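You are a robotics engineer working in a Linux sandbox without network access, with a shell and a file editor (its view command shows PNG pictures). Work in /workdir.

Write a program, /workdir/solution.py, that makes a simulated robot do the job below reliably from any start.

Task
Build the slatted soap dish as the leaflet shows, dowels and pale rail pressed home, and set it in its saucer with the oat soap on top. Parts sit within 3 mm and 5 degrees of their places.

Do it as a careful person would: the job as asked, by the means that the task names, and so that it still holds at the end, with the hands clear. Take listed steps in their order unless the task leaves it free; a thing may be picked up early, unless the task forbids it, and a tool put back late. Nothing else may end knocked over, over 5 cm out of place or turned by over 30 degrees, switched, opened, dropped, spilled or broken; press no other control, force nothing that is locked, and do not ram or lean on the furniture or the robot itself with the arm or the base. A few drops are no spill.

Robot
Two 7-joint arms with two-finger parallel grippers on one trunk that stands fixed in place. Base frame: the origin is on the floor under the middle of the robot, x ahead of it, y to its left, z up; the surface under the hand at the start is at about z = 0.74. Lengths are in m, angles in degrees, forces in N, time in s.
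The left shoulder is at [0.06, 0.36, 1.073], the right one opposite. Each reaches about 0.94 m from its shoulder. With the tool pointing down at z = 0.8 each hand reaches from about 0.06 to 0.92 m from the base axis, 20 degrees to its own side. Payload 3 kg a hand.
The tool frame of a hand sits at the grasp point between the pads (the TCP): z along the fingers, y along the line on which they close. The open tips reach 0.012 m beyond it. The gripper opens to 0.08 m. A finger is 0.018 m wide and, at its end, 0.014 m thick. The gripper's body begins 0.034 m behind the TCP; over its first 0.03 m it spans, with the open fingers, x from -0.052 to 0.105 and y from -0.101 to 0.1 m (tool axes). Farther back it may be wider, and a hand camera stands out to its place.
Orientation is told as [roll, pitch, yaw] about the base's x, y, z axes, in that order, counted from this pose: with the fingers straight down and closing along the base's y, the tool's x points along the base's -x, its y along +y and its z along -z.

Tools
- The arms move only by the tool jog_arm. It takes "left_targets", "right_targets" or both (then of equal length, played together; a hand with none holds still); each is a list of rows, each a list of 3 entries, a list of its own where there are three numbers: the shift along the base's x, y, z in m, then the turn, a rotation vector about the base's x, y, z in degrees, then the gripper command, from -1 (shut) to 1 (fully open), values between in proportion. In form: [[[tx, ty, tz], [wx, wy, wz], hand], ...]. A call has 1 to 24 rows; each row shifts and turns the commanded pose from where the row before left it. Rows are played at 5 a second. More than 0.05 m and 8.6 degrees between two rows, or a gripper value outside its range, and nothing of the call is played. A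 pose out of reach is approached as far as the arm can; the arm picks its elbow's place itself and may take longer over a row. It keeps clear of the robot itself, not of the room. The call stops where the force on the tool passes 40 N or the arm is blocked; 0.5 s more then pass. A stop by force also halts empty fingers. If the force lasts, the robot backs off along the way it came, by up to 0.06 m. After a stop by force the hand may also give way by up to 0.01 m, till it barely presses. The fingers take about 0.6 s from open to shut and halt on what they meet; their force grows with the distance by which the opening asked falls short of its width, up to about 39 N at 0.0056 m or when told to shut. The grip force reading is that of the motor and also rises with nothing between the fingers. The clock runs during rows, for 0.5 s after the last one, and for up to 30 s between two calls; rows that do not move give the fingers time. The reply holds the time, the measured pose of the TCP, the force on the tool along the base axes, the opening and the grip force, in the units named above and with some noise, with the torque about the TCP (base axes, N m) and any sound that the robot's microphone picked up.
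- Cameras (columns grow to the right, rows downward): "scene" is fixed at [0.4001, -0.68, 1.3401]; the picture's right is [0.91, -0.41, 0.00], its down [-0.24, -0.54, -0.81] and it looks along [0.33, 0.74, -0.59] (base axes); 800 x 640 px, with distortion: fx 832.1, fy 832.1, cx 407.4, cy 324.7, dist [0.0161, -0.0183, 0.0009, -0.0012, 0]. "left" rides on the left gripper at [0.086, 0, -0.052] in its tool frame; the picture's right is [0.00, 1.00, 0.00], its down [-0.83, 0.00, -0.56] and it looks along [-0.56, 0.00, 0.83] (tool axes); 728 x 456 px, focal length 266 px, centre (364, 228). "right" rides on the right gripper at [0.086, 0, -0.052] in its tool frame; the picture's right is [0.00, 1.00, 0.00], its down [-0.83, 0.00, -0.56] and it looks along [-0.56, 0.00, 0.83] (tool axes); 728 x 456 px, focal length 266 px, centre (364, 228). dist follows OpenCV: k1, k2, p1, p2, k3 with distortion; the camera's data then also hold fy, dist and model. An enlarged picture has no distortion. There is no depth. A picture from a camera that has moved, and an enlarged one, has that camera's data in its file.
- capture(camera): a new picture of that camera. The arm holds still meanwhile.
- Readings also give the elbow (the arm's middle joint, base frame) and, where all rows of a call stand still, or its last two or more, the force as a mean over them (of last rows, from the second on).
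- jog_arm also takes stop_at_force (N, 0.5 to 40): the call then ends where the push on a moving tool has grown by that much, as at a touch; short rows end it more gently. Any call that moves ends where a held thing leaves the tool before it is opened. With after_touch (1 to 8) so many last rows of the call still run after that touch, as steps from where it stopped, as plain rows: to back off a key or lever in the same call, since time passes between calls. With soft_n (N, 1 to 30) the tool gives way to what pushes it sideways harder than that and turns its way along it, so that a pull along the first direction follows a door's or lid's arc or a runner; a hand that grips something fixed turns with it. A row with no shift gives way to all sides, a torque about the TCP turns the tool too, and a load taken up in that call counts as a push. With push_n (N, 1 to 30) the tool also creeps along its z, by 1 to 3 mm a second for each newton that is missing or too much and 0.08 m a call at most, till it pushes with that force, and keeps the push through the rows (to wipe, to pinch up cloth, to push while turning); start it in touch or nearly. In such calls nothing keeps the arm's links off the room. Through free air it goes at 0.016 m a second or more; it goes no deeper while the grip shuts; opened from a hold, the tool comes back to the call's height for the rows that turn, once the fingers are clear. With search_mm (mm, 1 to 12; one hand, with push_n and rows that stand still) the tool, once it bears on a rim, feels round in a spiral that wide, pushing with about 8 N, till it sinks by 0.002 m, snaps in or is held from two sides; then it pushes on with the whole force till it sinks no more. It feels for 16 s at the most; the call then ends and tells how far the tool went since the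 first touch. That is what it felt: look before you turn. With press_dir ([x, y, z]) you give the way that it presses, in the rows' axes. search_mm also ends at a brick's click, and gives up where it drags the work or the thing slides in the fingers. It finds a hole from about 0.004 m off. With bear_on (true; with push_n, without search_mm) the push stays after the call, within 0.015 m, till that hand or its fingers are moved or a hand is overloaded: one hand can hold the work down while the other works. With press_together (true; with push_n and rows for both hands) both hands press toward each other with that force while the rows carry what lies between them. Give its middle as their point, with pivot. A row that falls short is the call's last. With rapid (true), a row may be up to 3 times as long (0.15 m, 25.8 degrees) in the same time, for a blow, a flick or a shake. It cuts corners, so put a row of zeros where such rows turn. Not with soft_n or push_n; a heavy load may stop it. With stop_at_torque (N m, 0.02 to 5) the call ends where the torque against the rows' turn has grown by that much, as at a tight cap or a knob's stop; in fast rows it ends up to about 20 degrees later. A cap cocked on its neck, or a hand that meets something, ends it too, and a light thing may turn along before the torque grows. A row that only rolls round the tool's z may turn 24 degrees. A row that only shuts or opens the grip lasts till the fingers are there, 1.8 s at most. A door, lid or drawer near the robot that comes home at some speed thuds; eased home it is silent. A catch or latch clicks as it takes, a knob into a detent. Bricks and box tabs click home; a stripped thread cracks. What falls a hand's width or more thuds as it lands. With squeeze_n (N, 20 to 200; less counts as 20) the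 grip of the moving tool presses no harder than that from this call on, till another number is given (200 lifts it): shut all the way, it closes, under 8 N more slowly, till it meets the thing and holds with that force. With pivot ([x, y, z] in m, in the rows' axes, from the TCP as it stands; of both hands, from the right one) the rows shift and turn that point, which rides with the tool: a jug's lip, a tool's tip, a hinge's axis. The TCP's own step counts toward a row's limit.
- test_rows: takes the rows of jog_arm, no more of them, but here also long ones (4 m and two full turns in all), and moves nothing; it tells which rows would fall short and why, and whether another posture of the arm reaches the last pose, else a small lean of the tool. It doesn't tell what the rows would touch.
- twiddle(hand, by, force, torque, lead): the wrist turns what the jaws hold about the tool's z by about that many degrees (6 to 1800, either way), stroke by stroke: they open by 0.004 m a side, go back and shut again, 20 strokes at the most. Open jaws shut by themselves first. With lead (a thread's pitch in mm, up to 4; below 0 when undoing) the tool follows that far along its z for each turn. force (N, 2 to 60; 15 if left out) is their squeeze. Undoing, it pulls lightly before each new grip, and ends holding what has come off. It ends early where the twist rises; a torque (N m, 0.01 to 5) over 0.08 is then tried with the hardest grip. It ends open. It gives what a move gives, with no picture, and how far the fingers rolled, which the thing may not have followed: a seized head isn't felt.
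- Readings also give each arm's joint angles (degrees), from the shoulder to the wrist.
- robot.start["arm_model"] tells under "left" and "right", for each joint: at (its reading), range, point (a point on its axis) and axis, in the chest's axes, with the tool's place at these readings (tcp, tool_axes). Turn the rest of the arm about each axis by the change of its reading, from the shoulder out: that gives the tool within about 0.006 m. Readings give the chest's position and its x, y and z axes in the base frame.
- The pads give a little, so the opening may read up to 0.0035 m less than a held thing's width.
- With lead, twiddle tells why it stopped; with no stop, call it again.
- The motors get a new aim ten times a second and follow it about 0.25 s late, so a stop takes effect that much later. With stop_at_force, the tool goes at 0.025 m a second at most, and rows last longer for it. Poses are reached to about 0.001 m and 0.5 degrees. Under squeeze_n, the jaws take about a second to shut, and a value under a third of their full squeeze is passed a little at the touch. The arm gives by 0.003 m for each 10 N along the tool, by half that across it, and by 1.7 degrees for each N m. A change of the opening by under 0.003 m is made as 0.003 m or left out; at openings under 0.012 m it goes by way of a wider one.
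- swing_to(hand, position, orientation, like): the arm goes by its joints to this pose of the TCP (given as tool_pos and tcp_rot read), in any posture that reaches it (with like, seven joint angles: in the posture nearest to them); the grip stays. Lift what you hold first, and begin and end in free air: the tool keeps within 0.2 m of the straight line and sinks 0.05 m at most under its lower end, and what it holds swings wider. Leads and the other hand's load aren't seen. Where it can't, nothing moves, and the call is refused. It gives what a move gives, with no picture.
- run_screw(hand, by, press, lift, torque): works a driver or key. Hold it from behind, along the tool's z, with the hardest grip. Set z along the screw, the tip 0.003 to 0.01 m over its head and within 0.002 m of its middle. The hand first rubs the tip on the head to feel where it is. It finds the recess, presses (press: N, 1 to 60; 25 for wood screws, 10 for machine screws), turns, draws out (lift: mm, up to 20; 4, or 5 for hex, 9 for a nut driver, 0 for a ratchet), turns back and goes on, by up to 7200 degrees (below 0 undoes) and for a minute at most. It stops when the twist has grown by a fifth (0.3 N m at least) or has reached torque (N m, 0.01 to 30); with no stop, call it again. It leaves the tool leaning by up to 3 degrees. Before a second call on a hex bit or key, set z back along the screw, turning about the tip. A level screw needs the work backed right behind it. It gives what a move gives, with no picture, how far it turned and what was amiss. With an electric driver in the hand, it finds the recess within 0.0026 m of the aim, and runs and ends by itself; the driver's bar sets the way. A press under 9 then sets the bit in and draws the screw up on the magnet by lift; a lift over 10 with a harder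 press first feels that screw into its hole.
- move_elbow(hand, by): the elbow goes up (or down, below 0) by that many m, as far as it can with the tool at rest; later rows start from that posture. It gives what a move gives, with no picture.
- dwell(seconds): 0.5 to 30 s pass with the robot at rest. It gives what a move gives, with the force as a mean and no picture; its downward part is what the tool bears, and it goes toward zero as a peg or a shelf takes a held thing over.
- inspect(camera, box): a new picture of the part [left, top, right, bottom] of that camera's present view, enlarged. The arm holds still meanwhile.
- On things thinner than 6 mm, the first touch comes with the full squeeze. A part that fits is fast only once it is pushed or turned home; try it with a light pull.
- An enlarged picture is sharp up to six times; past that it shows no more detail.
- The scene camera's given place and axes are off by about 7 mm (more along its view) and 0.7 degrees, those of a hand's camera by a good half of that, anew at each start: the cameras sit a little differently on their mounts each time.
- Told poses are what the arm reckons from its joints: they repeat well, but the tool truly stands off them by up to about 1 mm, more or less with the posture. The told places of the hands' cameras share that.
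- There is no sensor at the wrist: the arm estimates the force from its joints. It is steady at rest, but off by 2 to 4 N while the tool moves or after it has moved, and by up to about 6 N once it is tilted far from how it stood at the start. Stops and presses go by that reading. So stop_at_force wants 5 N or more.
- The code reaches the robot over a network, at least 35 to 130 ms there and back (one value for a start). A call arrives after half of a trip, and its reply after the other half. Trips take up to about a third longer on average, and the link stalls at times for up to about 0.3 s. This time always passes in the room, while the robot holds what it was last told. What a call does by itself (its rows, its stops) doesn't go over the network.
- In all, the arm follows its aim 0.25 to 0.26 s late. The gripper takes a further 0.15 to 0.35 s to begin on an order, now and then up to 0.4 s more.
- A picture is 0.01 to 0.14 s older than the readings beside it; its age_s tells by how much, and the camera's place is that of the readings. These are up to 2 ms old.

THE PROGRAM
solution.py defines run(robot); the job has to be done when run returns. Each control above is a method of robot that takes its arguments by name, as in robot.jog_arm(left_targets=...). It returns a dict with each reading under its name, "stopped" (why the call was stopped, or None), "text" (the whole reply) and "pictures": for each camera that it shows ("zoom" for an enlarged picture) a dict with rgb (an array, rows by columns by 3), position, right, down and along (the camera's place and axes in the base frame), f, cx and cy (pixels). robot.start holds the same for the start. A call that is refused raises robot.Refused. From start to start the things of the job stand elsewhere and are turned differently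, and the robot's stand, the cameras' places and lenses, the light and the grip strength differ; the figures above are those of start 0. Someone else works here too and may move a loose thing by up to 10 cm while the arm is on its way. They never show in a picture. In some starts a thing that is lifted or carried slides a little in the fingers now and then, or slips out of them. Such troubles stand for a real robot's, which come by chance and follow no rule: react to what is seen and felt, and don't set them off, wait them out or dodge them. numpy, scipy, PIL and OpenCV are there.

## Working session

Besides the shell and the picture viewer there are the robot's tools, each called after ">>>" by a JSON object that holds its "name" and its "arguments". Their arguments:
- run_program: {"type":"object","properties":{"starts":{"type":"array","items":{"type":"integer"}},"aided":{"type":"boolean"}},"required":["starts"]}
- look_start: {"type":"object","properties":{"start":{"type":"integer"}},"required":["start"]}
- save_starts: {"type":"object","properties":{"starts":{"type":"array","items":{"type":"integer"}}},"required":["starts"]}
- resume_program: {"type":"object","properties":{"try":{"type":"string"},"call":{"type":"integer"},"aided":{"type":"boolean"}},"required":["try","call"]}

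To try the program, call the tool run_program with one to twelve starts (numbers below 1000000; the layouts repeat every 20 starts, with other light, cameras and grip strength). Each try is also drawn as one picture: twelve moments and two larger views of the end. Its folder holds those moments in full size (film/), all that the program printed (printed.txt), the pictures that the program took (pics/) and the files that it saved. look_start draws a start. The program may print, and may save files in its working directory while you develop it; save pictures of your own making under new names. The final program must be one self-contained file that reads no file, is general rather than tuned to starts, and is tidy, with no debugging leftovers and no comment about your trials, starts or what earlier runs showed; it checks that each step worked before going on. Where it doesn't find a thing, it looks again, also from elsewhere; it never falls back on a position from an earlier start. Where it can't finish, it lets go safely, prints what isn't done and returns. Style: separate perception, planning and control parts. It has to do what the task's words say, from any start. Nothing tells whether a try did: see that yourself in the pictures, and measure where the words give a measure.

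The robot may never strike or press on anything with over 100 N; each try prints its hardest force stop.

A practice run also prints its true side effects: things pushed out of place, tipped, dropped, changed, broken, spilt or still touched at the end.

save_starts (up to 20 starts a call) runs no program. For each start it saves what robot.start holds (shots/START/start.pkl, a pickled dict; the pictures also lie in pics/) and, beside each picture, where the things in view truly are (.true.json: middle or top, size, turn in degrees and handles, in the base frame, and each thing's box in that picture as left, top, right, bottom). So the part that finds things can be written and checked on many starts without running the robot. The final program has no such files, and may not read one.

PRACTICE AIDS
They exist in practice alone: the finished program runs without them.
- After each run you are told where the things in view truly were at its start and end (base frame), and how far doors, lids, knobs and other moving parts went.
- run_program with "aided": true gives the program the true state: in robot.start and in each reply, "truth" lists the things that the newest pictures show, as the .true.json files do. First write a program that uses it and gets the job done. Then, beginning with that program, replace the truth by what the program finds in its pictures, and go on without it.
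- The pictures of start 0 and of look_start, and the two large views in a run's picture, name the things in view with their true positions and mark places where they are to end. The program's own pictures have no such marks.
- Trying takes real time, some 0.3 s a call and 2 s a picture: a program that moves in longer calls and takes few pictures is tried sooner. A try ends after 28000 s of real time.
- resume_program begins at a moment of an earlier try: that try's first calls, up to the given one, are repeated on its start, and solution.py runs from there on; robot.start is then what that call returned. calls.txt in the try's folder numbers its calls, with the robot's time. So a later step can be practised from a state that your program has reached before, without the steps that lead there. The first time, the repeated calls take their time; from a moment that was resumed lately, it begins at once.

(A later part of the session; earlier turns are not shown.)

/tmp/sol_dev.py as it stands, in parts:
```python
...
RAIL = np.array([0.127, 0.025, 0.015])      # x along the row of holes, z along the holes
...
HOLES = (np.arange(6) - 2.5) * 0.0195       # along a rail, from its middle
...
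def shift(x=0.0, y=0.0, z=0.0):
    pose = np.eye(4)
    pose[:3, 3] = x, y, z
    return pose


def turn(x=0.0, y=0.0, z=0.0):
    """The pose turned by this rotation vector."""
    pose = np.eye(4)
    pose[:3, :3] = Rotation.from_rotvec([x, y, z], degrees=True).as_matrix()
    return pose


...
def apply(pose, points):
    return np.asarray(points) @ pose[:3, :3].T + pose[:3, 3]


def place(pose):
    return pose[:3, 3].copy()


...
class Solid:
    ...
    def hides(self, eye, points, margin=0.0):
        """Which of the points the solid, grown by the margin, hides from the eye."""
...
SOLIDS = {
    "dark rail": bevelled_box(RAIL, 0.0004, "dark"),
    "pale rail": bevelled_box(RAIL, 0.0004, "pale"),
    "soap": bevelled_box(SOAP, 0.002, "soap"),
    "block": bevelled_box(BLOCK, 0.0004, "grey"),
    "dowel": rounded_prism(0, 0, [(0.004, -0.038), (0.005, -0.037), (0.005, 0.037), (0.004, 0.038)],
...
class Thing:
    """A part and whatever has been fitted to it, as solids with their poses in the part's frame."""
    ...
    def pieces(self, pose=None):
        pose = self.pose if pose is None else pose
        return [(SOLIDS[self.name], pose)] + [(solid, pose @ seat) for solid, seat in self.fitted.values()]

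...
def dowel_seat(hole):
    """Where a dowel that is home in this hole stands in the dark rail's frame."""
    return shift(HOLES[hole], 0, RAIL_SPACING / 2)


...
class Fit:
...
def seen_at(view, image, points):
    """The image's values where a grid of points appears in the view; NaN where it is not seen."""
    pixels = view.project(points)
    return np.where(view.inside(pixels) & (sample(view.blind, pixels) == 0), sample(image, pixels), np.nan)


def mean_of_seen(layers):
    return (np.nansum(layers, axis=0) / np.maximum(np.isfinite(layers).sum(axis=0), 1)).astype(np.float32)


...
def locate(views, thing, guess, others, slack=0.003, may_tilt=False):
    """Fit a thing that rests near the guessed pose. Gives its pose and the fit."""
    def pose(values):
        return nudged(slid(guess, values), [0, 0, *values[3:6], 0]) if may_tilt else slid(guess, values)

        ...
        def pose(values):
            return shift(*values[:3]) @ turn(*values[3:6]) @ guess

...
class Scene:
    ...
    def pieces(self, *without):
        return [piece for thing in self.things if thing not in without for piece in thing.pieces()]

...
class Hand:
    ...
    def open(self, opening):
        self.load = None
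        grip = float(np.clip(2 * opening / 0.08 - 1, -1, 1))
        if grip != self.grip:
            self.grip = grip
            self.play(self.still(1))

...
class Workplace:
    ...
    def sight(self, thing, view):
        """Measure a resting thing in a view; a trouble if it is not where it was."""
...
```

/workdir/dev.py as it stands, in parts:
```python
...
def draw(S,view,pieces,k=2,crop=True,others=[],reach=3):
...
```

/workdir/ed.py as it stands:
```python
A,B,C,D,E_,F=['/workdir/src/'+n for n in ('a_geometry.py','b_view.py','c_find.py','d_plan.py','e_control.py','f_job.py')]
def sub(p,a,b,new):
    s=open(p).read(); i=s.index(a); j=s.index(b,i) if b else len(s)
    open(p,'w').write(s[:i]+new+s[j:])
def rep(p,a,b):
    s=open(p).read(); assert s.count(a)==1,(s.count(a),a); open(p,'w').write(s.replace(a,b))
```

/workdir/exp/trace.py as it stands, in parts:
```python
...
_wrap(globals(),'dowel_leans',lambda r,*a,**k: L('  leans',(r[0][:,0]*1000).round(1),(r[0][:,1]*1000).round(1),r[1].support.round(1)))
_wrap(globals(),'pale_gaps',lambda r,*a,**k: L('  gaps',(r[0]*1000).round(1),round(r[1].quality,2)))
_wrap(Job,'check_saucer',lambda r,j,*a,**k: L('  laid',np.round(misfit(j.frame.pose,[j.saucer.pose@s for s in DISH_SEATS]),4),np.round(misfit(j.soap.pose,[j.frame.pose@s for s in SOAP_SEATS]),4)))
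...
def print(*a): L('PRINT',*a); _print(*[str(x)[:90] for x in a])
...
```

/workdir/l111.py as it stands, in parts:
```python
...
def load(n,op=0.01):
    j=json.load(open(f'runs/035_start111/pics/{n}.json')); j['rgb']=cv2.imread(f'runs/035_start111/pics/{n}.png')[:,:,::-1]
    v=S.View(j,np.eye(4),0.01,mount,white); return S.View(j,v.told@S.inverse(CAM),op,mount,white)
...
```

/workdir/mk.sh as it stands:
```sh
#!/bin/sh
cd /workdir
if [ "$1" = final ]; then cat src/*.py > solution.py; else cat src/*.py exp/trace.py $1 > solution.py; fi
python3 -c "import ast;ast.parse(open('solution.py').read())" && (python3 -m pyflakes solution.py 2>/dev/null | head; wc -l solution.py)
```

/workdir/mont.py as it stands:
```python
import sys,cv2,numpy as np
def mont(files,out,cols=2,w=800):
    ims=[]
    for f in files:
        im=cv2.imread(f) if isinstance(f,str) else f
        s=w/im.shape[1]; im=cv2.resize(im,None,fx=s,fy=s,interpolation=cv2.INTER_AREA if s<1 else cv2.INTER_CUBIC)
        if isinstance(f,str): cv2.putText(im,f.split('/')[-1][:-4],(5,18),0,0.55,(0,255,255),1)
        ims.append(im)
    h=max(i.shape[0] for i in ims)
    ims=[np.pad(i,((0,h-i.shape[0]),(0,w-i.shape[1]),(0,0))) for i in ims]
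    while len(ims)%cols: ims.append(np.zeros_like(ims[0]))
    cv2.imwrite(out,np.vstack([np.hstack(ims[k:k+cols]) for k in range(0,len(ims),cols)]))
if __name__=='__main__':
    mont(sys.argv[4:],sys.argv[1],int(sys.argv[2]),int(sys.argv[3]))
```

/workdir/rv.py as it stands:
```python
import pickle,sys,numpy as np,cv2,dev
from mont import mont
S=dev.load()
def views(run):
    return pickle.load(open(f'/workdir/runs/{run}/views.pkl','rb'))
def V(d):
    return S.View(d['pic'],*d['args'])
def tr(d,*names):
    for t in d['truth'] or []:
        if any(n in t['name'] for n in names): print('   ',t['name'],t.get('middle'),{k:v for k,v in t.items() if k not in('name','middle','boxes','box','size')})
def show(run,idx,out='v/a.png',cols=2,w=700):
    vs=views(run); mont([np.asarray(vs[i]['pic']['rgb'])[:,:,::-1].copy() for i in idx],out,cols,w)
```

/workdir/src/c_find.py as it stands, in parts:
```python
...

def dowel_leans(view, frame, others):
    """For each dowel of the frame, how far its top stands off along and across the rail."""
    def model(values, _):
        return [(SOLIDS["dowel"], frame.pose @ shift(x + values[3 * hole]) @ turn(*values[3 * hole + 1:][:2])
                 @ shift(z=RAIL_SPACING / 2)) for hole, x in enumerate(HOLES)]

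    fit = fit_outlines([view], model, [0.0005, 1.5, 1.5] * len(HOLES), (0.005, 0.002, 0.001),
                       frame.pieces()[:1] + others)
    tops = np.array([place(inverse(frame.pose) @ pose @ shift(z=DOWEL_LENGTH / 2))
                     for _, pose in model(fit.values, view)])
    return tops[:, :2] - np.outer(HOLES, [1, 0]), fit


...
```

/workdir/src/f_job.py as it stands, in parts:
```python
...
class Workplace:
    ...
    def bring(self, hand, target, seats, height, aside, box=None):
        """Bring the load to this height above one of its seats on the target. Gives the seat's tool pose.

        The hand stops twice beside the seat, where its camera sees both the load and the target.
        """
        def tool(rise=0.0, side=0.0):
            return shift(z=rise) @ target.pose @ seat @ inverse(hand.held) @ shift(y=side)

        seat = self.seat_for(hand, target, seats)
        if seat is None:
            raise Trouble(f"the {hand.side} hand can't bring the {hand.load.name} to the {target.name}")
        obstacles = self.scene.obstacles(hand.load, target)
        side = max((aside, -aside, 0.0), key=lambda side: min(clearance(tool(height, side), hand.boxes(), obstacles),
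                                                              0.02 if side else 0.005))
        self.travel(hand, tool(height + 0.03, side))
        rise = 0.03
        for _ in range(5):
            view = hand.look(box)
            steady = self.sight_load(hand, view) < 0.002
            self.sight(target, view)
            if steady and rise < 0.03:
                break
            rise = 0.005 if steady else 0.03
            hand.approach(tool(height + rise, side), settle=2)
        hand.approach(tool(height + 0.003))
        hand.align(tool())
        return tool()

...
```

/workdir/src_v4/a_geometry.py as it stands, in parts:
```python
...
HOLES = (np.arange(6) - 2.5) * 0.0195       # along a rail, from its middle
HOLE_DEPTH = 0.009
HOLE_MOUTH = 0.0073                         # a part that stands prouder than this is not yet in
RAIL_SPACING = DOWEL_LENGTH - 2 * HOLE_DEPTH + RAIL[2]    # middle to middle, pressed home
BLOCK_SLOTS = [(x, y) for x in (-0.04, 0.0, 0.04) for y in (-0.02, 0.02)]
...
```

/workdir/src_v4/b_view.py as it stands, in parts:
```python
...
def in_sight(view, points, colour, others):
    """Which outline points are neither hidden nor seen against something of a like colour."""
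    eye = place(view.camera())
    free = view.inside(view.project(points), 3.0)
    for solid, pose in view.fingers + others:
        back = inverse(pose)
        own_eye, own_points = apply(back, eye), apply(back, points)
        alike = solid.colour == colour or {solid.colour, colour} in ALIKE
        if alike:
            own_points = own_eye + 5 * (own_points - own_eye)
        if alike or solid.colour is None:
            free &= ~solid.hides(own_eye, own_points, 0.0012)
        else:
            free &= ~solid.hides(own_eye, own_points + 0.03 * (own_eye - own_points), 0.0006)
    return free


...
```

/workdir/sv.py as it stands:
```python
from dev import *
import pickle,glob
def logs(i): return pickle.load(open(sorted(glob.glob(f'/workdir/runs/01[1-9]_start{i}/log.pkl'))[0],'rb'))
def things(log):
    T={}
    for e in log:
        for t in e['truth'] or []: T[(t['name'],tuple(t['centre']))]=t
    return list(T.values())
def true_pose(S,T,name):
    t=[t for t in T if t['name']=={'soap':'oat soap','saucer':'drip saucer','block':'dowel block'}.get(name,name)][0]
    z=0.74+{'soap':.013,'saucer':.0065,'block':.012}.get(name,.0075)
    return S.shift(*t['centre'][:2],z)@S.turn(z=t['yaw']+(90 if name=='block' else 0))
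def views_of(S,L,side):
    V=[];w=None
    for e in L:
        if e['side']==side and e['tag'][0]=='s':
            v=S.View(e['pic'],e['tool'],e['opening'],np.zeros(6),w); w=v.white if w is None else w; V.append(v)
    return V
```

```bash
cd /workdir && python3 - <<'E'
from ed import *
rep(A,"HOLE_DEPTH = 0.009\n","HOLE_DEPTH = 0.009\nHOLE_RIM = 0.0056                           # radius at the rail's face\n")
rep(C,"def dowel_leans(",'''def hole_offset(view, frame):
    """How far along the dark rail its open holes lie from where they are expected, seen from its open end."""
    offsets = np.arange(-0.004, 0.004, 0.0001)
    rims = np.array([[x - HOLE_RIM, y, RAIL[2] / 2] for hole, x in enumerate(HOLES) if hole not in frame.fitted
                     for y in (-0.001, 0.0, 0.001)])
    shades = seen_at(view, view.rgb[..., 0], apply(frame.pose, rims[:, None] + np.outer(offsets, [1, 0, 0])))
    shade = mean_of_seen(shades[np.isfinite(shades).all(axis=1)])
    fall = -ndimage.gaussian_filter1d(shade, 3, order=1)
    return offsets[fall.argmax()] if fall.max() > 0.02 * shade.max() else 0.0


def dowel_leans(''')
rep(F,"""            self.sight(target, view)
            if steady""","""            self.sight(target, view)
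            if target is self.frame and hand.load.name == "dowel":
                target.pose = target.pose @ shift(hole_offset(view, target))
            if steady""")
E
grep -q hole_offset exp/trace.py || sed -i "s/^_wrap(globals(),'pale_gaps'/_wrap(globals(),'hole_offset',lambda r,*a,**k: L('  holes',round(r*1000,1)))\n&/" exp/trace.py
awk 'length>120' src/*.py; ./mk.sh; diff -r src_v4 src
```

```text
1828 solution.py
diff -r src_v4/a_geometry.py src/a_geometry.py
31a32
> HOLE_RIM = 0.0056                           # radius at the rail's face
diff -r src_v4/c_find.py src/c_find.py
133c133,136
<         return firm
---
>         if abs(firm[1].values[4]) < 0.8:
>             return firm
>         tipped = attempt(held, [0.0004, 0.0008, 0.002, 0.1, 4.0, 0.3], 0.005)   # the firm fit takes a tip for a shift
>         return tipped if tipped[1].quality > 0.93 else firm
164a168,178
> 
> 
> def hole_offset(view, frame):
>     """How far along the dark rail its open holes lie from where they are expected, seen from its open end."""
>     offsets = np.arange(-0.004, 0.004, 0.0001)
>     rims = np.array([[x - HOLE_RIM, y, RAIL[2] / 2] for hole, x in enumerate(HOLES) if hole not in frame.fitted
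>                      for y in (-0.001, 0.0, 0.001)])
>     shades = seen_at(view, view.rgb[..., 0], apply(frame.pose, rims[:, None] + np.outer(offsets, [1, 0, 0])))
>     shade = mean_of_seen(shades[np.isfinite(shades).all(axis=1)])
>     fall = -ndimage.gaussian_filter1d(shade, 3, order=1)
>     return offsets[fall.argmax()] if fall.max() > 0.02 * shade.max() else 0.0
diff -r src_v4/f_job.py src/f_job.py
7c7
< CLOSE_UP = [108, 120, 620, 440]
---
> CLOSE_UP = [76, 56, 652, 416]       # takes in a held dowel and, over any hole, one end of the rail
202a203,204
>             if target is self.frame and hand.load.name == "dowel":
>                 target.pose = target.pose @ shift(hole_offset(view, target))
```

>>> {"name": "run_program", "arguments": {"starts": [9,25,100,111,17,49], "aided": true}}

```text
start 9: the program ran to its end; ended at 485 s after 326 calls; force stops 0; side effects: none; picture: runs/045_start9/film.png
truly, at the start (base frame, m): drip saucer middle [0.567, -0.049, 0.746], turned -97.0 degrees; dark rail middle [0.401, 0.155, 0.747], turned 98.0 degrees; oat soap middle [0.356, -0.097, 0.753], turned 116.0 degrees; slat dowel middle [0.489, 0.249, 0.783], turned 86.0 degrees; slat dowel middle [0.486, 0.209, 0.783], turned 86.0 degrees; slat dowel middle [0.529, 0.246, 0.783], turned 86.0 degrees; slat dowel middle [0.526, 0.206, 0.783], turned 86.0 degrees; slat dowel middle [0.569, 0.244, 0.783], turned 86.0 degrees; slat dowel middle [0.566, 0.204, 0.783], turned 86.0 degrees; pale rail middle [0.527, -0.223, 0.747], turned 108.0 degrees; dowel block middle [0.528, 0.226, 0.752], turned -94.0 degrees; leaflet middle [0.792, -0.032, 0.873], turned -101.0 degrees; honey lip balm middle [0.555, -0.382, 0.776], turned -100.0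 degrees; honey lip balm middle [0.505, -0.382, 0.776], turned -25.0 degrees; rose lip balm middle [0.455, -0.382, 0.776], turned -125.0 degrees; rose lip balm middle [0.555, -0.428, 0.776], turned -50.0 degrees
truly, at the end (base frame, m): drip saucer middle [0.567, -0.049, 0.746], turned -97.0 degrees; dark rail middle [0.604, -0.053, 0.758], turned -97.0 degrees; oat soap middle [0.568, -0.049, 0.775], turned 84.0 degrees; slat dowel middle [0.571, -0.02, 0.757], turned -96.0 degrees; slat dowel middle [0.573, -0.001, 0.757], turned -97.0 degrees; slat dowel middle [0.567, -0.059, 0.757], turned -96.0 degrees; slat dowel middle [0.569, -0.039, 0.757], turned -96.0 degrees; slat dowel middle [0.562, -0.098, 0.757], turned -97.0 degrees; slat dowel middle [0.564, -0.078, 0.757], turned -97.0 degrees; pale rail middle [0.531, -0.045, 0.758], turned -97.0 degrees; mint lip balm middle [0.455, -0.428, 0.776], turned -75.0 degrees; rose lip balm middle [0.455, -0.382, 0.776], turned -125.0 degrees; mint lip balm middle [0.505, -0.428, 0.776], turned -150.0 degrees; honey lip balm middle [0.505, -0.382, 0.776], turned -25.0 degrees; rose lip balm middle [0.555, -0.428, 0.776], turned -50.0 degrees; display stand middle [0.525, -0.59, 0.766], turned -90.0 degrees
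The dish is built and lies in its saucer with the soap.

start 25: the program ran to its end; ended at 519 s after 344 calls; force stops 0; side effects: none; picture: runs/045_start25/film.png
truly, at the start (base frame, m): drip saucer middle [0.587, -0.054, 0.746], turned 39.0 degrees; dark rail middle [0.411, 0.005, 0.747], turned -22.0 degrees; oat soap middle [0.601, -0.26, 0.753], turned -122.0 degrees; slat dowel middle [0.397, 0.122, 0.783], turned 91.0 degrees; slat dowel middle [0.398, 0.082, 0.783], turned 91.0 degrees; slat dowel middle [0.437, 0.123, 0.783], turned 91.0 degrees; slat dowel middle [0.438, 0.083, 0.783], turned 91.0 degrees; slat dowel middle [0.477, 0.123, 0.783], turned 91.0 degrees; slat dowel middle [0.478, 0.083, 0.783], turned 91.0 degrees; pale rail middle [0.408, -0.17, 0.747], turned 40.0 degrees; honey lip balm middle [0.605, -0.382, 0.776], turned -100.0 degrees; honey lip balm middle [0.555, -0.382, 0.776], turned -25.0 degrees; rose lip balm middle [0.505, -0.382, 0.776], turned -125.0 degrees; dowel block middle [0.437, 0.103, 0.752], turned -89.0 degrees; rose lip balm middle [0.605, -0.428, 0.776], turned -50.0 degrees; mint lip balm middle [0.555, -0.428, 0.776], turned -150.0 degrees
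truly, at the end (base frame, m): drip saucer middle [0.587, -0.054, 0.746], turned 39.0 degrees; dark rail middle [0.61, -0.083, 0.758], turned 39.0 degrees; oat soap middle [0.587, -0.053, 0.775], turned -141.0 degrees; slat dowel middle [0.595, -0.048, 0.758], turned -140.0 degrees; slat dowel middle [0.549, -0.085, 0.757], turned -141.0 degrees; slat dowel middle [0.61, -0.036, 0.758], turned -140.0 degrees; slat dowel middle [0.564, -0.073, 0.757], turned -141.0 degrees; slat dowel middle [0.625, -0.024, 0.757], turned -139.0 degrees; slat dowel middle [0.58, -0.061, 0.757], turned -141.0 degrees; pale rail middle [0.564, -0.026, 0.758], turned -141.0 degrees; mint lip balm middle [0.505, -0.428, 0.776], turned -75.0 degrees; rose lip balm middle [0.505, -0.382, 0.776], turned -125.0 degrees; mint lip balm middle [0.555, -0.428, 0.776], turned -150.0 degrees; honey lip balm middle [0.555, -0.382, 0.776], turned -25.0 degrees; pouring block middle [0.555, -0.405, 0.75], turned -90.0 degrees; rose lip balm middle [0.605, -0.428, 0.776], turned -50.0 degrees
The dish is built and lies in its saucer with the soap.

start 100: the program ran to its end; ended at 605 s after 402 calls; force stops 0; side effects: none; picture: runs/045_start100/film.png
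truly, at the start (base frame, m): drip saucer middle [0.709, -0.082, 0.746], turned -97.0 degrees; dark rail middle [0.507, -0.008, 0.747], turned 131.0 degrees; oat soap middle [0.706, -0.255, 0.753], turned 127.0 degrees; slat dowel middle [0.605, 0.112, 0.783], turned 103.0 degrees; slat dowel middle [0.613, 0.073, 0.783], turned 103.0 degrees; slat dowel middle [0.644, 0.121, 0.783], turned 103.0 degrees; slat dowel middle [0.652, 0.082, 0.783], turned 103.0 degrees; slat dowel middle [0.683, 0.13, 0.783], turned 103.0 degrees; slat dowel middle [0.692, 0.091, 0.783], turned 103.0 degrees; pale rail middle [0.571, -0.235, 0.747], turned 12.0 degrees; rose lip balm middle [0.555, -0.482, 0.776], turned -125.0 degrees; honey lip balm middle [0.605, -0.482, 0.776], turned -25.0 degrees; dowel block middle [0.648, 0.102, 0.752], turned -77.0 degrees; honey lip balm middle [0.655, -0.482, 0.776], turned -100.0 degrees; mint lip balm middle [0.555, -0.528, 0.776], turned -75.0 degrees; mint lip balm middle [0.605, -0.528, 0.776], turned -150.0 degrees
truly, at the end (base frame, m): drip saucer middle [0.71, -0.082, 0.746], turned -97.0 degrees; dark rail middle [0.745, -0.086, 0.757], turned -97.0 degrees; oat soap middle [0.709, -0.081, 0.775], turned 82.0 degrees; slat dowel middle [0.713, -0.052, 0.757], turned -97.0 degrees; slat dowel middle [0.715, -0.033, 0.757], turned -97.0 degrees; slat dowel middle [0.708, -0.091, 0.757], turned -97.0 degrees; slat dowel middle [0.71, -0.072, 0.757], turned -97.0 degrees; slat dowel middle [0.703, -0.13, 0.757], turned -97.0 degrees; slat dowel middle [0.705, -0.11, 0.757], turned -97.0 degrees; pale rail middle [0.673, -0.077, 0.757], turned -97.0 degrees; rose lip balm middle [0.555, -0.482, 0.776], turned -125.0 degrees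; mint lip balm middle [0.555, -0.528, 0.776], turned -75.0 degrees; honey lip balm middle [0.605, -0.482, 0.776], turned -25.0 degrees; mint lip balm middle [0.605, -0.528, 0.776], turned -150.0 degrees; pouring block middle [0.605, -0.505, 0.75], turned -90.0 degrees; honey lip balm middle [0.655, -0.482, 0.776], turned -100.0 degrees
The dish is built and lies in its saucer with the soap.

start 111: the program ran to its end; ended at 1034 s after 495 calls; force stops 0; side effects: none; picture: runs/045_start111/film.png
truly, at the start (base frame, m): drip saucer middle [0.719, 0.14, 0.746], turned 177.0 degrees; dark rail middle [0.54, 0.172, 0.747], turned -104.0 degrees; oat soap middle [0.747, -0.139, 0.753], turned 66.0 degrees; slat dowel middle [0.657, 0.319, 0.783], turned 73.0 degrees; slat dowel middle [0.646, 0.28, 0.783], turned 73.0 degrees; slat dowel middle [0.696, 0.307, 0.783], turned 73.0 degrees; slat dowel middle [0.684, 0.269, 0.783], turned 73.0 degrees; slat dowel middle [0.734, 0.295, 0.783], turned 73.0 degrees; slat dowel middle [0.722, 0.257, 0.783], turned 73.0 degrees; pale rail middle [0.636, -0.079, 0.747], turned -140.0 degrees; dowel block middle [0.69, 0.288, 0.752], turned -107.0 degrees; rose lip balm middle [0.605, -0.282, 0.776], turned -125.0 degrees; honey lip balm middle [0.655, -0.282, 0.776], turned -25.0 degrees; mint lip balm middle [0.605, -0.328, 0.776], turned -75.0 degrees
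truly, at the end (base frame, m): drip saucer middle [0.719, 0.14, 0.746], turned 177.0 degrees; dark rail middle [0.722, 0.176, 0.758], turned 176.0 degrees; oat soap middle [0.501, 0.0, 0.753], turned -180.0 degrees; slat dowel middle [0.71, 0.141, 0.757], turned -3.0 degrees; slat dowel middle [0.671, 0.143, 0.757], turned -4.0 degrees; slat dowel middle [0.749, 0.138, 0.757], turned -3.0 degrees; slat dowel middle [0.69, 0.142, 0.757], turned -3.0 degrees; slat dowel middle [0.768, 0.137, 0.758], turned -4.0 degrees; slat dowel middle [0.729, 0.139, 0.757], turned -4.0 degrees; pale rail middle [0.717, 0.103, 0.758], turned 176.0 degrees; mint lip balm middle [0.605, -0.328, 0.776], turned -75.0 degrees; cap board middle [0.595, -0.665, 0.746], turned -90.0 degrees; rose lip balm middle [0.605, -0.282, 0.776], turned -125.0 degrees; display stand middle [0.675, -0.49, 0.766], turned -90.0 degrees; mint lip balm middle [0.655, -0.328, 0.776], turned -150.0 degrees
lay the soap on the dish: the soap slipped out of the left hand
check the saucer: the dark rail is not to be seen
lay the soap on the dish: the soap came to rest on something
check the saucer: no hand can get a good view
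check the saucer: the dark rail is not to be seen
check the saucer: no hand can get a good view
check the saucer: no hand can get a good view
check the saucer: the dark rail is not to be seen
Not done: laying the soap on the dish.

start 17: the program ran to its end; ended at 605 s after 364 calls; force stops 0; side effects: none; picture: runs/045_start17/film.png
truly, at the start (base frame, m): drip saucer middle [0.596, -0.099, 0.746], turned -92.0 degrees; dark rail middle [0.415, 0.064, 0.747], turned 8.0 degrees; oat soap middle [0.659, -0.281, 0.753], turned -96.0 degrees; slat dowel middle [0.537, 0.111, 0.783], turned 94.0 degrees; slat dowel middle [0.54, 0.071, 0.783], turned 94.0 degrees; slat dowel middle [0.577, 0.114, 0.783], turned 94.0 degrees; slat dowel middle [0.58, 0.074, 0.783], turned 94.0 degrees; slat dowel middle [0.617, 0.117, 0.783], turned 94.0 degrees; slat dowel middle [0.62, 0.077, 0.783], turned 94.0 degrees; pale rail middle [0.463, -0.161, 0.747], turned -86.0 degrees; dowel block middle [0.579, 0.094, 0.752], turned -86.0 degrees; rose lip balm middle [0.505, -0.482, 0.776], turned -125.0 degrees; honey lip balm middle [0.555, -0.482, 0.776], turned -25.0 degrees; honey lip balm middle [0.605, -0.482, 0.776], turned -100.0 degrees; mint lip balm middle [0.505, -0.528, 0.776], turned -75.0 degrees; mint lip balm middle [0.555, -0.528, 0.776], turned -150.0 degrees
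truly, at the end (base frame, m): drip saucer middle [0.596, -0.099, 0.746], turned -92.0 degrees; dark rail middle [0.634, -0.1, 0.758], turned -92.0 degrees; oat soap middle [0.597, -0.098, 0.775], turned -92.0 degrees; slat dowel middle [0.599, -0.07, 0.757], turned 92.0 degrees; slat dowel middle [0.599, -0.05, 0.757], turned -92.0 degrees; slat dowel middle [0.597, -0.109, 0.757], turned -93.0 degrees; slat dowel middle [0.598, -0.089, 0.757], turned -92.0 degrees; slat dowel middle [0.596, -0.148, 0.757], turned -92.0 degrees; slat dowel middle [0.597, -0.128, 0.757], turned -92.0 degrees; pale rail middle [0.561, -0.098, 0.758], turned 88.0 degrees; rose lip balm middle [0.505, -0.482, 0.776], turned -125.0 degrees; mint lip balm middle [0.505, -0.528, 0.776], turned -75.0 degrees; honey lip balm middle [0.555, -0.482, 0.776], turned -25.0 degrees; mint lip balm middle [0.555, -0.528, 0.776], turned -150.0 degrees; pouring block middle [0.555, -0.505, 0.75], turned -90.0 degrees; honey lip balm middle [0.605, -0.482, 0.776], turned -100.0 degrees
lay the soap on the dish: the right hand missed the soap
The dish is built and lies in its saucer with the soap.

start 49: the program ran to its end; ended at 546 s after 382 calls; force stops 0; side effects: none; picture: runs/045_start49/film.png
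truly, at the start (base frame, m): drip saucer middle [0.567, -0.049, 0.746], turned -97.0 degrees; dark rail middle [0.401, 0.155, 0.747], turned 98.0 degrees; oat soap middle [0.356, -0.097, 0.753], turned 116.0 degrees; slat dowel middle [0.489, 0.249, 0.783], turned 86.0 degrees; slat dowel middle [0.486, 0.209, 0.783], turned 86.0 degrees; slat dowel middle [0.529, 0.246, 0.783], turned 86.0 degrees; slat dowel middle [0.526, 0.206, 0.783], turned 86.0 degrees; slat dowel middle [0.569, 0.244, 0.783], turned 86.0 degrees; slat dowel middle [0.566, 0.204, 0.783], turned 86.0 degrees; pale rail middle [0.527, -0.223, 0.747], turned 108.0 degrees; dowel block middle [0.528, 0.226, 0.752], turned -94.0 degrees; leaflet middle [0.792, -0.031, 0.873], turned -101.0 degrees; honey lip balm middle [0.555, -0.382, 0.776], turned -100.0 degrees; honey lip balm middle [0.505, -0.382, 0.776], turned -25.0 degrees; rose lip balm middle [0.455, -0.382, 0.776], turned -125.0 degrees; rose lip balm middle [0.555, -0.428, 0.776], turned -50.0 degrees
truly, at the end (base frame, m): drip saucer middle [0.567, -0.049, 0.746], turned -97.0 degrees; dark rail middle [0.605, -0.054, 0.758], turned -97.0 degrees; oat soap middle [0.569, -0.049, 0.775], turned 82.0 degrees; slat dowel middle [0.573, -0.02, 0.757], turned -97.0 degrees; slat dowel middle [0.575, 0.0, 0.757], turned -97.0 degrees; slat dowel middle [0.568, -0.058, 0.757], turned -97.0 degrees; slat dowel middle [0.57, -0.039, 0.757], turned -97.0 degrees; slat dowel middle [0.563, -0.097, 0.757], turned -97.0 degrees; slat dowel middle [0.565, -0.078, 0.757], turned -97.0 degrees; pale rail middle [0.532, -0.044, 0.758], turned -97.0 degrees; mint lip balm middle [0.455, -0.428, 0.776], turned -75.0 degrees; rose lip balm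 middle [0.455, -0.382, 0.776], turned -125.0 degrees; mint lip balm middle [0.505, -0.428, 0.776], turned -150.0 degrees; honey lip balm middle [0.505, -0.382, 0.776], turned -25.0 degrees; rose lip balm middle [0.555, -0.428, 0.776], turned -50.0 degrees; display stand middle [0.525, -0.59, 0.766], turned -90.0 degrees
The dish is built and lies in its saucer with the soap.
```

```bash
cd /workdir && python3 - <<'E'
import re,glob
for d in sorted(glob.glob('runs/045_*')):
    T=open(d+'/trace.txt').read().split('\n'); n=next(i for i,l in enumerate(T) if 'leans' in l)
    print(d[9:],'presses',sum('  press' in l for l in T[:n]),'holes',[l.split()[-1] for l in T if ' holes ' in l])
E
awk '/hand_over/{f=1} f' runs/045_start111/trace.txt | grep -v elbow | sed 's/array//g; s/  */ /g' | cut -c1-150 | sed -n '8,200p'; grep -B8 -A12 "missed the soap" runs/045_start17/trace.txt | sed 's/array//g; s/  */ /g' | cut -c1-150
```

```text
start100 presses 6 holes ['0.3', '0.2', '0.4', '0.4', '0.3', '0.3', '0.2', '0.3', '0.1', '0.1', '0.1', '-0.0']
start111 presses 6 holes ['-0.1', '-0.5', '0.2', '-0.3', '0.1', '0.3', '0.1', '0.2', '0.1', '0.1', '0.1', '0.1']
start17 presses 6 holes ['-0.2', '-0.1', '0.4', '0.2', '0.5', '0.6', '0.3', '0.2', '0.3', '0.4', '0.1', '0.2']
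start25 presses 6 holes ['0.4', '0.3', '1.1', '0.4', '-0.6', '-1.4', '0.3', '0.3', '0.2', '0.1', '0.2', '0.1']
start49 presses 6 holes ['-0.1', '-0.2', '-0.1', '-0.3', '0.3', '0.6', '0.3', '0.3', '0.4', '0.3', '-0.0', '0.1']
start9 presses 6 holes ['-0.4', '-0.4', '-0.4', '-0.6', '0.3', '0.4', '0.4', '0.3', '0.1', '0.1', '-0.2', '0.1']
[300 466s] locate saucer v 42 [0.7187 0.1398 0.7465] -3.1 d [-0.2 0. 0.5] q 0.93 seen 0.97
[300 466s] locate dark rail v 42 [0.7218 0.1758 0.757 ] 176.2 d [ 0.2 -0.5 -0. ] q 0.99 seen 4.08
[300 466s] laid [0.0012 0.6784] [ 0.2801 69.3988]
[308 483s] locate soap v 43 [ 0.7469 -0.1388 0.753 ] 65.7 d [-0.6 -0.5 0.1] q 1.0 seen 1.0
[311 488s] take right soap [ 0.7469 -0.139 0.7651] yaw 66 op 0.0497 22.2
[315 495s] in hand soap v 44 [-0.6 0.1 12.1] d [-0.5 0. -0. 0. 0. 0. ] q 0.97 seen 0.86
[323 504s] press 1.5:-0(-0.2,0.2) 0.3:-0(-0.1,0.3) 0.3:4(0.3,0.5)
[326 508s] DID move_aside ['soap']
[333 523s] locate soap v 45 [ 0.6792 -0.1196 0.753 ] 65.7 d [-0.8 0.4 0.1] q 1.0 seen 1.0
[336 529s] take left soap [ 0.6795 -0.1194 0.764 ] yaw -114 op 0.0497 22.6
[337 531s] jog left [ 0.6801 -0.1193 0.8465] op 0.0396 F [-2.4, 1.1, -0.5] stopped in row 5 (left hand): the held thing left the tool; the commanded p
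[338 532s] PRINT lay the soap on the dish: the soap slipped out of the left hand
[351 557s] search block (([0.69 , 0.2891, 0.752 ]), -17, ([0., 0., 1.]))
[351 557s] search saucer (([0.7184, 0.1405, 0.7465]), -3, ([0., 0., 1.]))
[351 557s] search dark rail None
[351 557s] PRINT check the saucer: the dark rail is not to be seen
[363 611s] search block (([0.6896, 0.2877, 0.752 ]), -17, ([0., 0., 1.]))
[363 611s] search saucer (([0.7182, 0.1405, 0.7465]), -3, ([0., 0., 1.]))
[363 611s] search dark rail (([0.722 , 0.1762, 0.757 ]), 176, ([-0., -1., -0.]))
[363 611s] search soap (([ 0.6822, -0.1201, 0.753 ]), 68, ([0., 0., 1.]))
[363 611s] DID look_again []
[368 651s] locate saucer v 54 [0.7183 0.1398 0.7465] -3.2 d [-0.3 -0. -0.1] q 0.97 seen 0.96
[368 651s] locate dark rail v 54 [0.7214 0.1758 0.757 ] 176.2 d [-0.4 -0. 0. ] q 0.99 seen 4.09
[368 651s] laid [0.0011 0.5781] [ 0.263 72.2473]
[373 663s] locate soap v 55 [ 0.6821 -0.1203 0.753 ] 68.4 d [-0.2 -0.1 -0.1] q 1.0 seen 1.0
[376 668s] take right soap [ 0.682 -0.1198 0.7642] yaw 68 op 0.0499 21.7
[380 674s] in hand soap v 56 [ 0.4 0.3 11.1] d [-0. 0.5 -0.1 -0. 0.1 0.1] q 0.99 seen 0.85
[387 682s] press 0.9:1(0.1,-0.1) 0.3:3(0.4,0.1) 0.3:5(0.8,0.3)
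[390 686s] DID move_aside ['soap']
[397 702s] locate soap v 57 [ 0.6809 -0.1204 0.753 ] 68.7 d [ 0.9 -0.4 0.2] q 1.0 seen 1.0
[400 708s] take left soap [ 0.6812 -0.1202 0.7646] yaw -111 op 0.0497 22.5
[404 716s] in hand soap v 58 [ 0.5 0.1 11.7] d [ 0.9 0.3 0.1 -0. -0.1 -0. ] q 1.0 seen 0.64
[404 716s] locate dark rail v 58 [0.7217 0.1759 0.757 ] 176.0 d [ 0.3 0. -0.2] q 0.94 seen 2.2
[406 718s] in hand soap v 59 [ 0.1 -0.1 11.6] d [-0.4 -0.2 -0.1 0. -0. 0. ] q 1.0 seen 0.61
[406 718s] locate dark rail v 59 [0.7217 0.1756 0.757 ] 176.0 d [ 0.1 -0.3 -0. ] q 0.89 seen 1.89
[414 728s] press 3.9:6(0.2,-0.1)
[415 730s] PRINT lay the soap on the dish: the soap came to rest on something
[426 753s] search block (([0.69 , 0.2892, 0.752 ]), -17, ([0., 0., 1.]))
[426 753s] search saucer (([0.7187, 0.141 , 0.7465]), -3, ([0., 0., 1.]))
[426 753s] search dark rail (([0.7222, 0.1774, 0.757 ]), -4, ([ 0., 1., -0.]))
[426 753s] DID look_again []
[426 753s] PRINT check the saucer: no hand can get a good view
[436 804s] search block (([0.6901, 0.2894, 0.752 ]), -17, ([0., 0., 1.]))
[436 804s] search saucer (([0.7187, 0.1408, 0.7465]), -3, ([0., 0., 1.]))
[436 804s] search dark rail None
[436 804s] PRINT check the saucer: the dark rail is not to be seen
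[448 857s] search block (([0.6902, 0.2896, 0.752 ]), -17, ([0., 0., 1.]))
[448 857s] search saucer (([0.7187, 0.141 , 0.7465]), -3, ([0., 0., 1.]))
[448 857s] search dark rail (([0.7221, 0.1777, 0.757 ]), -4, ([ 0., 1., -0.]))
[448 857s] DID look_again []
[448 857s] PRINT check the saucer: no hand can get a good view
[460 910s] search block (([0.6899, 0.2889, 0.752 ]), -17, ([0., 0., 1.]))
[460 910s] search saucer (([0.7188, 0.1409, 0.7465]), -3, ([0., 0., 1.]))
[460 910s] search dark rail (([0.722 , 0.1774, 0.757 ]), -4, ([ 0., 1., -0.]))
[460 910s] DID look_again []
[460 910s] PRINT check the saucer: no hand can get a good view
[472 964s] search block (([0.69 , 0.2891, 0.752 ]), -17, ([0., 0., 1.]))
[472 964s] search saucer (([0.7184, 0.1405, 0.7465]), -3, ([0., 0., 1.]))
[472 964s] search dark rail None
[472 964s] PRINT check the saucer: the dark rail is not to be seen
[478 1009s] in hand soap v 80 [ 0.2 0.3 14.9] d [ 0.1 0.3 3.4 -0. 0. 0. ] q 1.0 seen 0.85
[488 1021s] press 0.6:0(0.5,0.3) 0.4:1(0.7,-0.4) 0.2:6(0.4,-0.2)
[491 1025s] DID put_away []
[495 1034s] PRINT Not done: laying the soap on the dish.
[495 1034s] cpu 351.98278419
[287 463s] in hand dark rail v 41 [-0.5 -0.6 18.8] d [ 0.2 -0.1 -0.2 0.1 -0. 0. ] q 0.84 seen 3.01
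[287 463s] locate saucer v 41 [ 0.5961 -0.0981 0.7465] 88.1 d [ 0.2 -0.1 -0. ] q 0.81 seen 0.69
[287 463s] locate saucer v 41 [ 0.5961 -0.0981 0.7465] 88.1 d [ 0.2 -0.1 -0.1] q 0.81 seen 0.69
[298 478s] press 1.6:-2(-0.1,0.2) 0.5:0(0.2,0.3) 0.3:3(0.3,0.4) 0.3:5(0.3,0.4)
[306 487s] locate saucer v 42 [ 0.596 -0.0978 0.7465] 88.2 d [-0.1 0.2 0.1] q 0.88 seen 0.97
[306 487s] locate dark rail v 42 [ 0.6339 -0.0988 0.757 ] 88.3 d [ 1.1 -0.1 0.1] q 0.91 seen 4.09
[306 487s] laid [0.0014 0.1582] [0.1936 4.5093]
[311 494s] locate soap v 43 [ 0.6592 -0.28 0.753 ] 83.9 d [-0.1 -0.2 0. ] q 1.0 seen 1.0
[316 503s] PRINT lay the soap on the dish: the right hand missed the soap
[321 512s] elbow right [ 18. -40. -26. 154. -19. 65. 6.] -> [ -6. -36. -4. 154. -3. 62. -7.] [-0.0001 0.0004 -0.0003] 1.5
[326 522s] search block (([0.5778, 0.0942, 0.752 ]), 4, ([0., 0., 1.]))
[326 522s] search saucer (([ 0.5962, -0.0975, 0.7465]), 88, ([0., 0., 1.]))
[326 522s] search dark rail (([ 0.6338, -0.0979, 0.757 ]), 88, ([ 0., -1., 0.]))
[326 522s] search soap (([ 0.5894, -0.2228, 0.753 ]), 86, ([0., 0., 1.]))
[326 522s] DID look_again []
[330 559s] locate saucer v 48 [ 0.5958 -0.0976 0.7465] 88.2 d [-0.2 0.2 0. ] q 0.87 seen 0.96
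[330 559s] locate dark rail v 48 [ 0.6336 -0.0986 0.757 ] 88.3 d [-0.2 0.2 -0. ] q 0.88 seen 4.08
[330 559s] laid [0.0013 0.1046] [0.1274 2.7824]
[335 566s] locate soap v 49 [ 0.5892 -0.2232 0.753 ] 85.3 d [-0.2 -0.4 -0.2] q 1.0 seen 1.0
[338 571s] take right soap [ 0.5894 -0.2236 0.765 ] yaw 85 op 0.0498 23.4
[342 577s] in hand soap v 50 [-0.3 -0.5 11.9] d [ 0.1 -0.7 -0.1 0. -0.2 0. ] q 0.98 seen 0.64
```

```bash
cd /workdir && cat > t14.py <<'E'
from rv import *
vs=views('045_start111')
print([(i,v['n']) for i,v in enumerate(vs) if v['n']>335])
sau=S.Thing('saucer',S.shift(0.7187,0.1398,0.7465)@S.turn(z=-3.1))
fr=S.Thing('dark rail',S.shift(0.7218,0.1758,0.757)@S.turn(z=176.2)@S.turn(x=-90))
if S.place(fr.pose@S.PALE_SEAT)[1]>0.17: fr.pose=fr.pose@S.turn(x=180)
fr.fitted={h:(S.SOLIDS['dowel'],S.dowel_seat(h)) for h in range(6)}; fr.fitted['pale rail']=(S.SOLIDS['pale rail'],S.PALE_SEAT)
sets={}
for n in (351,363,426,436,448,460,472):
    k=max(i for i,v in enumerate(vs) if v['n']<=n); sets[n]=W=[V(v) for v in vs[k-3:k+1]]
    if __name__=='__main__':
        p,f=S.locate(W,fr,fr.pose,sau.pieces(),0.005); print(n,S.place(W[1].tool).round(2),'q %.2f'%f.quality,f.support.round(2),f.seen.round(2),((S.place(p)-S.place(fr.pose))*1e3).round(1))
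if __name__=='__main__':
    W=sets[351]; p,f=S.locate(W,fr,fr.pose,sau.pieces(),0.005)
    ims=[dev.draw(S,v,fr.pieces(p),k=4,others=sau.pieces()) for v in W]; mont([i for i in ims if i.size],'v/a.png',4,330)
E
python3 t14.py
```

```text
[(46, 343), (47, 346), (48, 348), (49, 351), (50, 356), (51, 359), (52, 361), (53, 363), (54, 368), (55, 373), (56, 380), (57, 397), (58, 404), (59, 406), (60, 420), (61, 422), (62, 424), (63, 426), (64, 429), (65, 431), (66, 433), (67, 436), (68, 440), (69, 442), (70, 445), (71, 448), (72, 452), (73, 454), (74, 457), (75, 460), (76, 464), (77, 466), (78, 469), (79, 472), (80, 478)]
351 [ 0.4  -0.42  1.06] q 0.45 [0.8  0.3  0.19 0.3  0.3  0.33 0.4  0.89] [2.28 1.93 2.06 2.61 2.81 2.84 3.01 2.91] [1.1 1.9 0. ]
363 [0.4  0.23 1.06] q 0.66 [0.88 0.57 0.42 0.47 0.54 0.55 0.73 0.93] [2.57 1.95 1.99 2.04 2.74 3.04 3.06 3.01] [0.2 0.4 0. ]
426 [ 0.4  -0.32  1.06] q 0.51 [0.75 0.36 0.26 0.26 0.41 0.4  0.56 0.93] [2.19 1.34 1.48 2.17 3.04 3.29 3.32 2.76] [0.4 1.6 0. ]
436 [ 0.4  -0.42  1.06] q 0.44 [0.78 0.33 0.25 0.27 0.27 0.31 0.42 0.9 ] [2.28 1.85 2.06 2.71 2.81 2.87 3.03 2.94] [1.4 2.  0. ]
448 [ 0.4  -0.37  1.06] q 0.45 [0.84 0.26 0.1  0.25 0.34 0.36 0.36 0.96] [2.28 1.57 1.79 2.44 3.07 3.21 3.49 2.82] [0.3 1.9 0. ]
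460 [ 0.4  -0.32  1.06] q 0.51 [0.77 0.3  0.3  0.22 0.37 0.45 0.55 0.92] [2.16 1.37 1.51 2.   2.91 3.29 3.33 2.71] [0.2 1.5 0. ]
472 [ 0.4  -0.42  1.06] q 0.45 [0.8  0.34 0.16 0.31 0.28 0.27 0.42 0.92] [2.26 1.77 2.03 2.68 2.81 2.86 3.02 2.93] [1.2 1.8 0. ]
```

View /workdir/v/a.png

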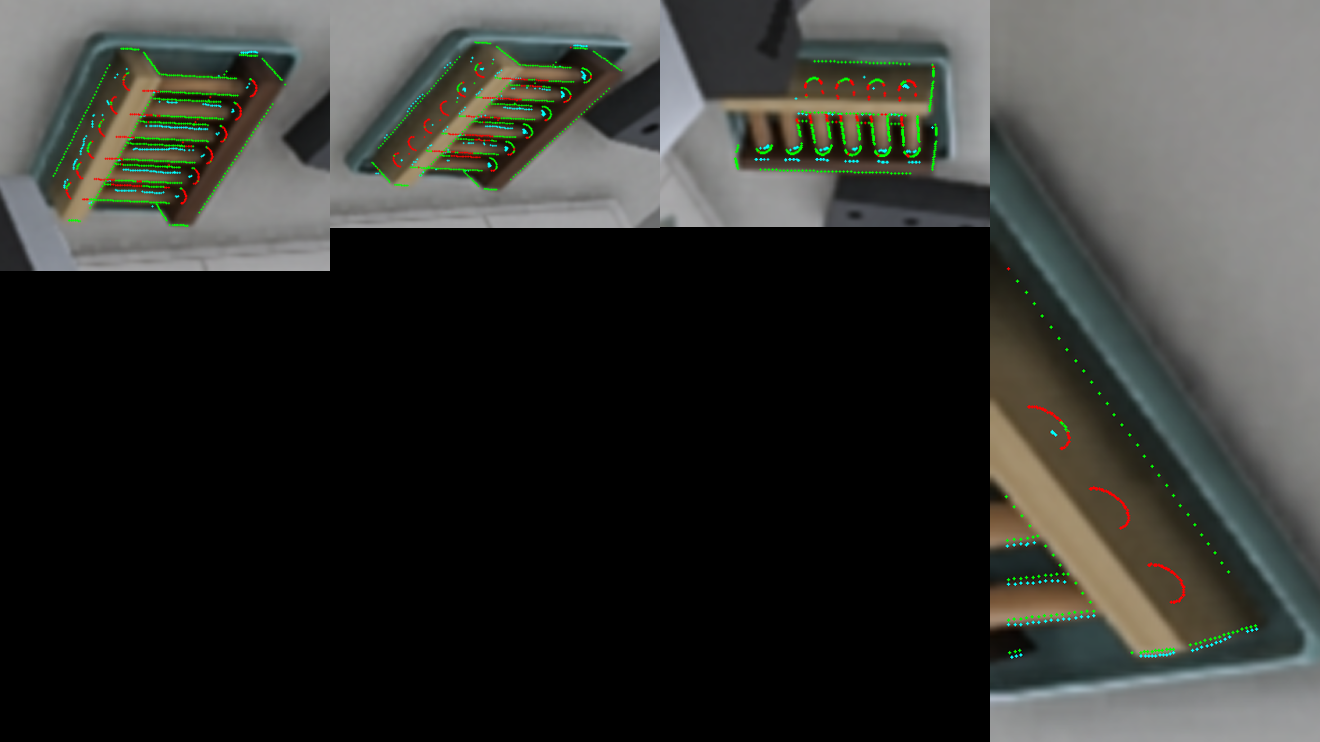

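```bash
cd /workdir && python3 - <<'E'
from ed import *
rep(B,"""            free &= ~solid.hides(own_eye, own_points + 0.03 * (own_eye - own_points), 0.0006)
""","""            toward = (own_eye - own_points) / np.linalg.norm(own_eye - own_points, axis=1, keepdims=True)
            free &= ~solid.hides(own_eye, own_points + 0.004 * toward, 0.0006)
""")
E
python3 t14.py | tail -7; wc -l off.py t[1-8].py sv.py; head -50 t8.py
```

```text
351 [ 0.4  -0.42  1.06] q 0.67 [0.98 0.55 0.35 0.45 0.53 0.65 0.77 0.86] [1.65 1.   1.09 1.33 1.34 1.34 1.53 1.56] [1.1 2.4 0. ]
363 [0.4  0.23 1.06] q 0.72 [0.9  0.64 0.49 0.53 0.65 0.66 0.86 0.97] [1.59 1.68 1.73 1.76 2.33 2.49 2.54 2.04] [0.2 0.4 0. ]
426 [ 0.4  -0.32  1.06] q 0.74 [0.83 0.69 0.47 0.46 0.68 0.65 0.92 0.98] [1.49 0.67 0.79 1.13 1.78 1.86 1.92 1.48] [0.4 1.7 0. ]
436 [ 0.4  -0.42  1.06] q 0.67 [0.96 0.55 0.34 0.48 0.5  0.66 0.77 0.87] [1.64 1.   1.11 1.33 1.34 1.37 1.55 1.59] [1.4 2.6 0. ]
448 [ 0.4  -0.37  1.06] q 0.64 [0.93 0.54 0.23 0.4  0.57 0.62 0.61 0.99] [1.61 0.77 0.95 1.39 1.66 1.74 1.79 1.48] [0.2 1.8 0. ]
460 [ 0.4  -0.32  1.06] q 0.72 [0.84 0.6  0.55 0.44 0.63 0.67 0.84 0.99] [1.47 0.71 0.81 0.96 1.68 1.86 1.92 1.46] [0.2 1.5 0. ]
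472 [ 0.4  -0.42  1.06] q 0.67 [0.96 0.55 0.28 0.5  0.56 0.54 0.83 0.87] [1.63 1.   1.09 1.33 1.33 1.36 1.54 1.56] [1.3 2.3 0. ]
  31 off.py
  10 t1.py
  18 t2.py
  29 t3.py
  19 t4.py
   9 t5.py
  12 t6.py
  19 t7.py
  14 t8.py
  18 sv.py
 179 total
from rv import *
import re,time,glob
for run in ['014_start0','015_start1','015_start4','015_start6','015_start8','015_start10','017_start6']:
    vs=views(run); out=[]; 
    for l in open(f'runs/{run}/trace.txt'):
        m=re.search(r'take \w+ dowel \[([^\]]*)\]',l)
        if m: z=float(m.group(1).split()[2])-0.783; held=S.shift(z=z)@S.FINGERS_DOWN; out.append('| %.1f'%(z*1000))
        m=re.search(r'in hand dowel v (\d+)',l)
        if m:
            v=V(vs[int(m.group(1))]); 
            oth=[(S.SOLIDS['dowel'],S.shift(*t['centre'])) for t in vs[int(m.group(1))]['truth'] if t['name']=='slat dowel' and t['centre'][2]<0.7855]
            held,fit=S.locate_in_hand(v,S.Thing('dowel',np.eye(4)),held,oth)
            out.append('(%.1f,%.1f,%.1f t%.1f q%.2f)'%(*S.place(held)*1000,np.degrees(-held[0,2]),fit.quality))
    print(run,' '.join(out))
```

```bash
cd /workdir && cat sv.py; cat off.py | head -31; ls runs | sed 's/_start.*//' | uniq -c | tr '\n' ' '
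```

```text
from dev import *
import pickle,glob
def logs(i): return pickle.load(open(sorted(glob.glob(f'/workdir/runs/01[1-9]_start{i}/log.pkl'))[0],'rb'))
def things(log):
    T={}
    for e in log:
        for t in e['truth'] or []: T[(t['name'],tuple(t['centre']))]=t
    return list(T.values())
def true_pose(S,T,name):
    t=[t for t in T if t['name']=={'soap':'oat soap','saucer':'drip saucer','block':'dowel block'}.get(name,name)][0]
    z=0.74+{'soap':.013,'saucer':.0065,'block':.012}.get(name,.0075)
    return S.shift(*t['centre'][:2],z)@S.turn(z=t['yaw']+(90 if name=='block' else 0))
def views_of(S,L,side):
    V=[];w=None
    for e in L:
        if e['side']==side and e['tag'][0]=='s':
            v=S.View(e['pic'],e['tool'],e['opening'],np.zeros(6),w); w=v.white if w is None else w; V.append(v)
    return V
# offline: rebuild the job's scene from the survey views of a run
from rv import *
import pickle,os
class Rb:
    Refused=Exception
    def __init__(s,k): s.start=pickle.load(open(f'/workdir/shots/{k%20}/start.pkl','rb'))
def job_from(run):
    vs=views(run); j=S.Job(Rb(int(run.split('start')[1])))
    q=[[V(d) for d in vs[:4]],[V(d) for d in vs[4:8]]]
    j.look_from=lambda hand,poses:q.pop(0)
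    j.survey(); j.vs=vs
    return j
def plot(j,extra=[],out='v/a.png',k=1600,c=(0.62,-0.15),half=0.3):
    n=int(2*half*k); im=np.full((n,n,3),255,np.uint8)
    P=lambda p:(int((c[1]+half-p[1])*k),int((c[0]+half-p[0])*k))
    F=j.scene.fixtures
    for p in F[np.argsort(F[:,2])]:
        g=int(np.clip((p[2]-0.74)/0.1,0,1)*255); cv2.circle(im,P(p),2,(g,0,255-g) if p[2]<0.85 else (220,220,220),-1)
    for t in j.scene.things:
        for p in t.skin()[::2]: cv2.circle(im,P(p),1,(0,140,0),-1)
    T={}
    for d in j.vs[:8]:
        for t in d['truth'] or []: T[(t['name'],tuple(np.round(t['centre'],2)))]=t
    for t in T.values():
        if 'size' not in t: continue
        a=np.radians(t['yaw']);u=np.array([np.cos(a),np.sin(a)]);v=np.array([-u[1],u[0]]);cc=np.array(t['centre'][:2])
        cv2.polylines(im,[np.array([P(cc+u*s*t['size'][0]/2+v*r*t['size'][1]/2) for s,r in[(1,1),(1,-1),(-1,-1),(-1,1)]])],True,(0,0,0),1)
    for pts in extra:
        for p in pts: cv2.circle(im,P(p),1,(0,160,255),-1)
    if out: cv2.imwrite(out,im)
    return im,T
      1 002       1 003       1 004       1 005       1 006       1 007       1 008       1 009       1 010       6 011       1 012       1 013       1 014      10 015       1 016       1 017       4 018       4 019       2 020      11 021       4 022       1 023       4 024       6 025      10 026      10 027       8 028       4 029      10 030       2 031       1 032       1 033       1 034      10 035       1 036       1 037       1 038       1 039       8 040       1 041       1 042       1 043       1 044       6 045 
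```

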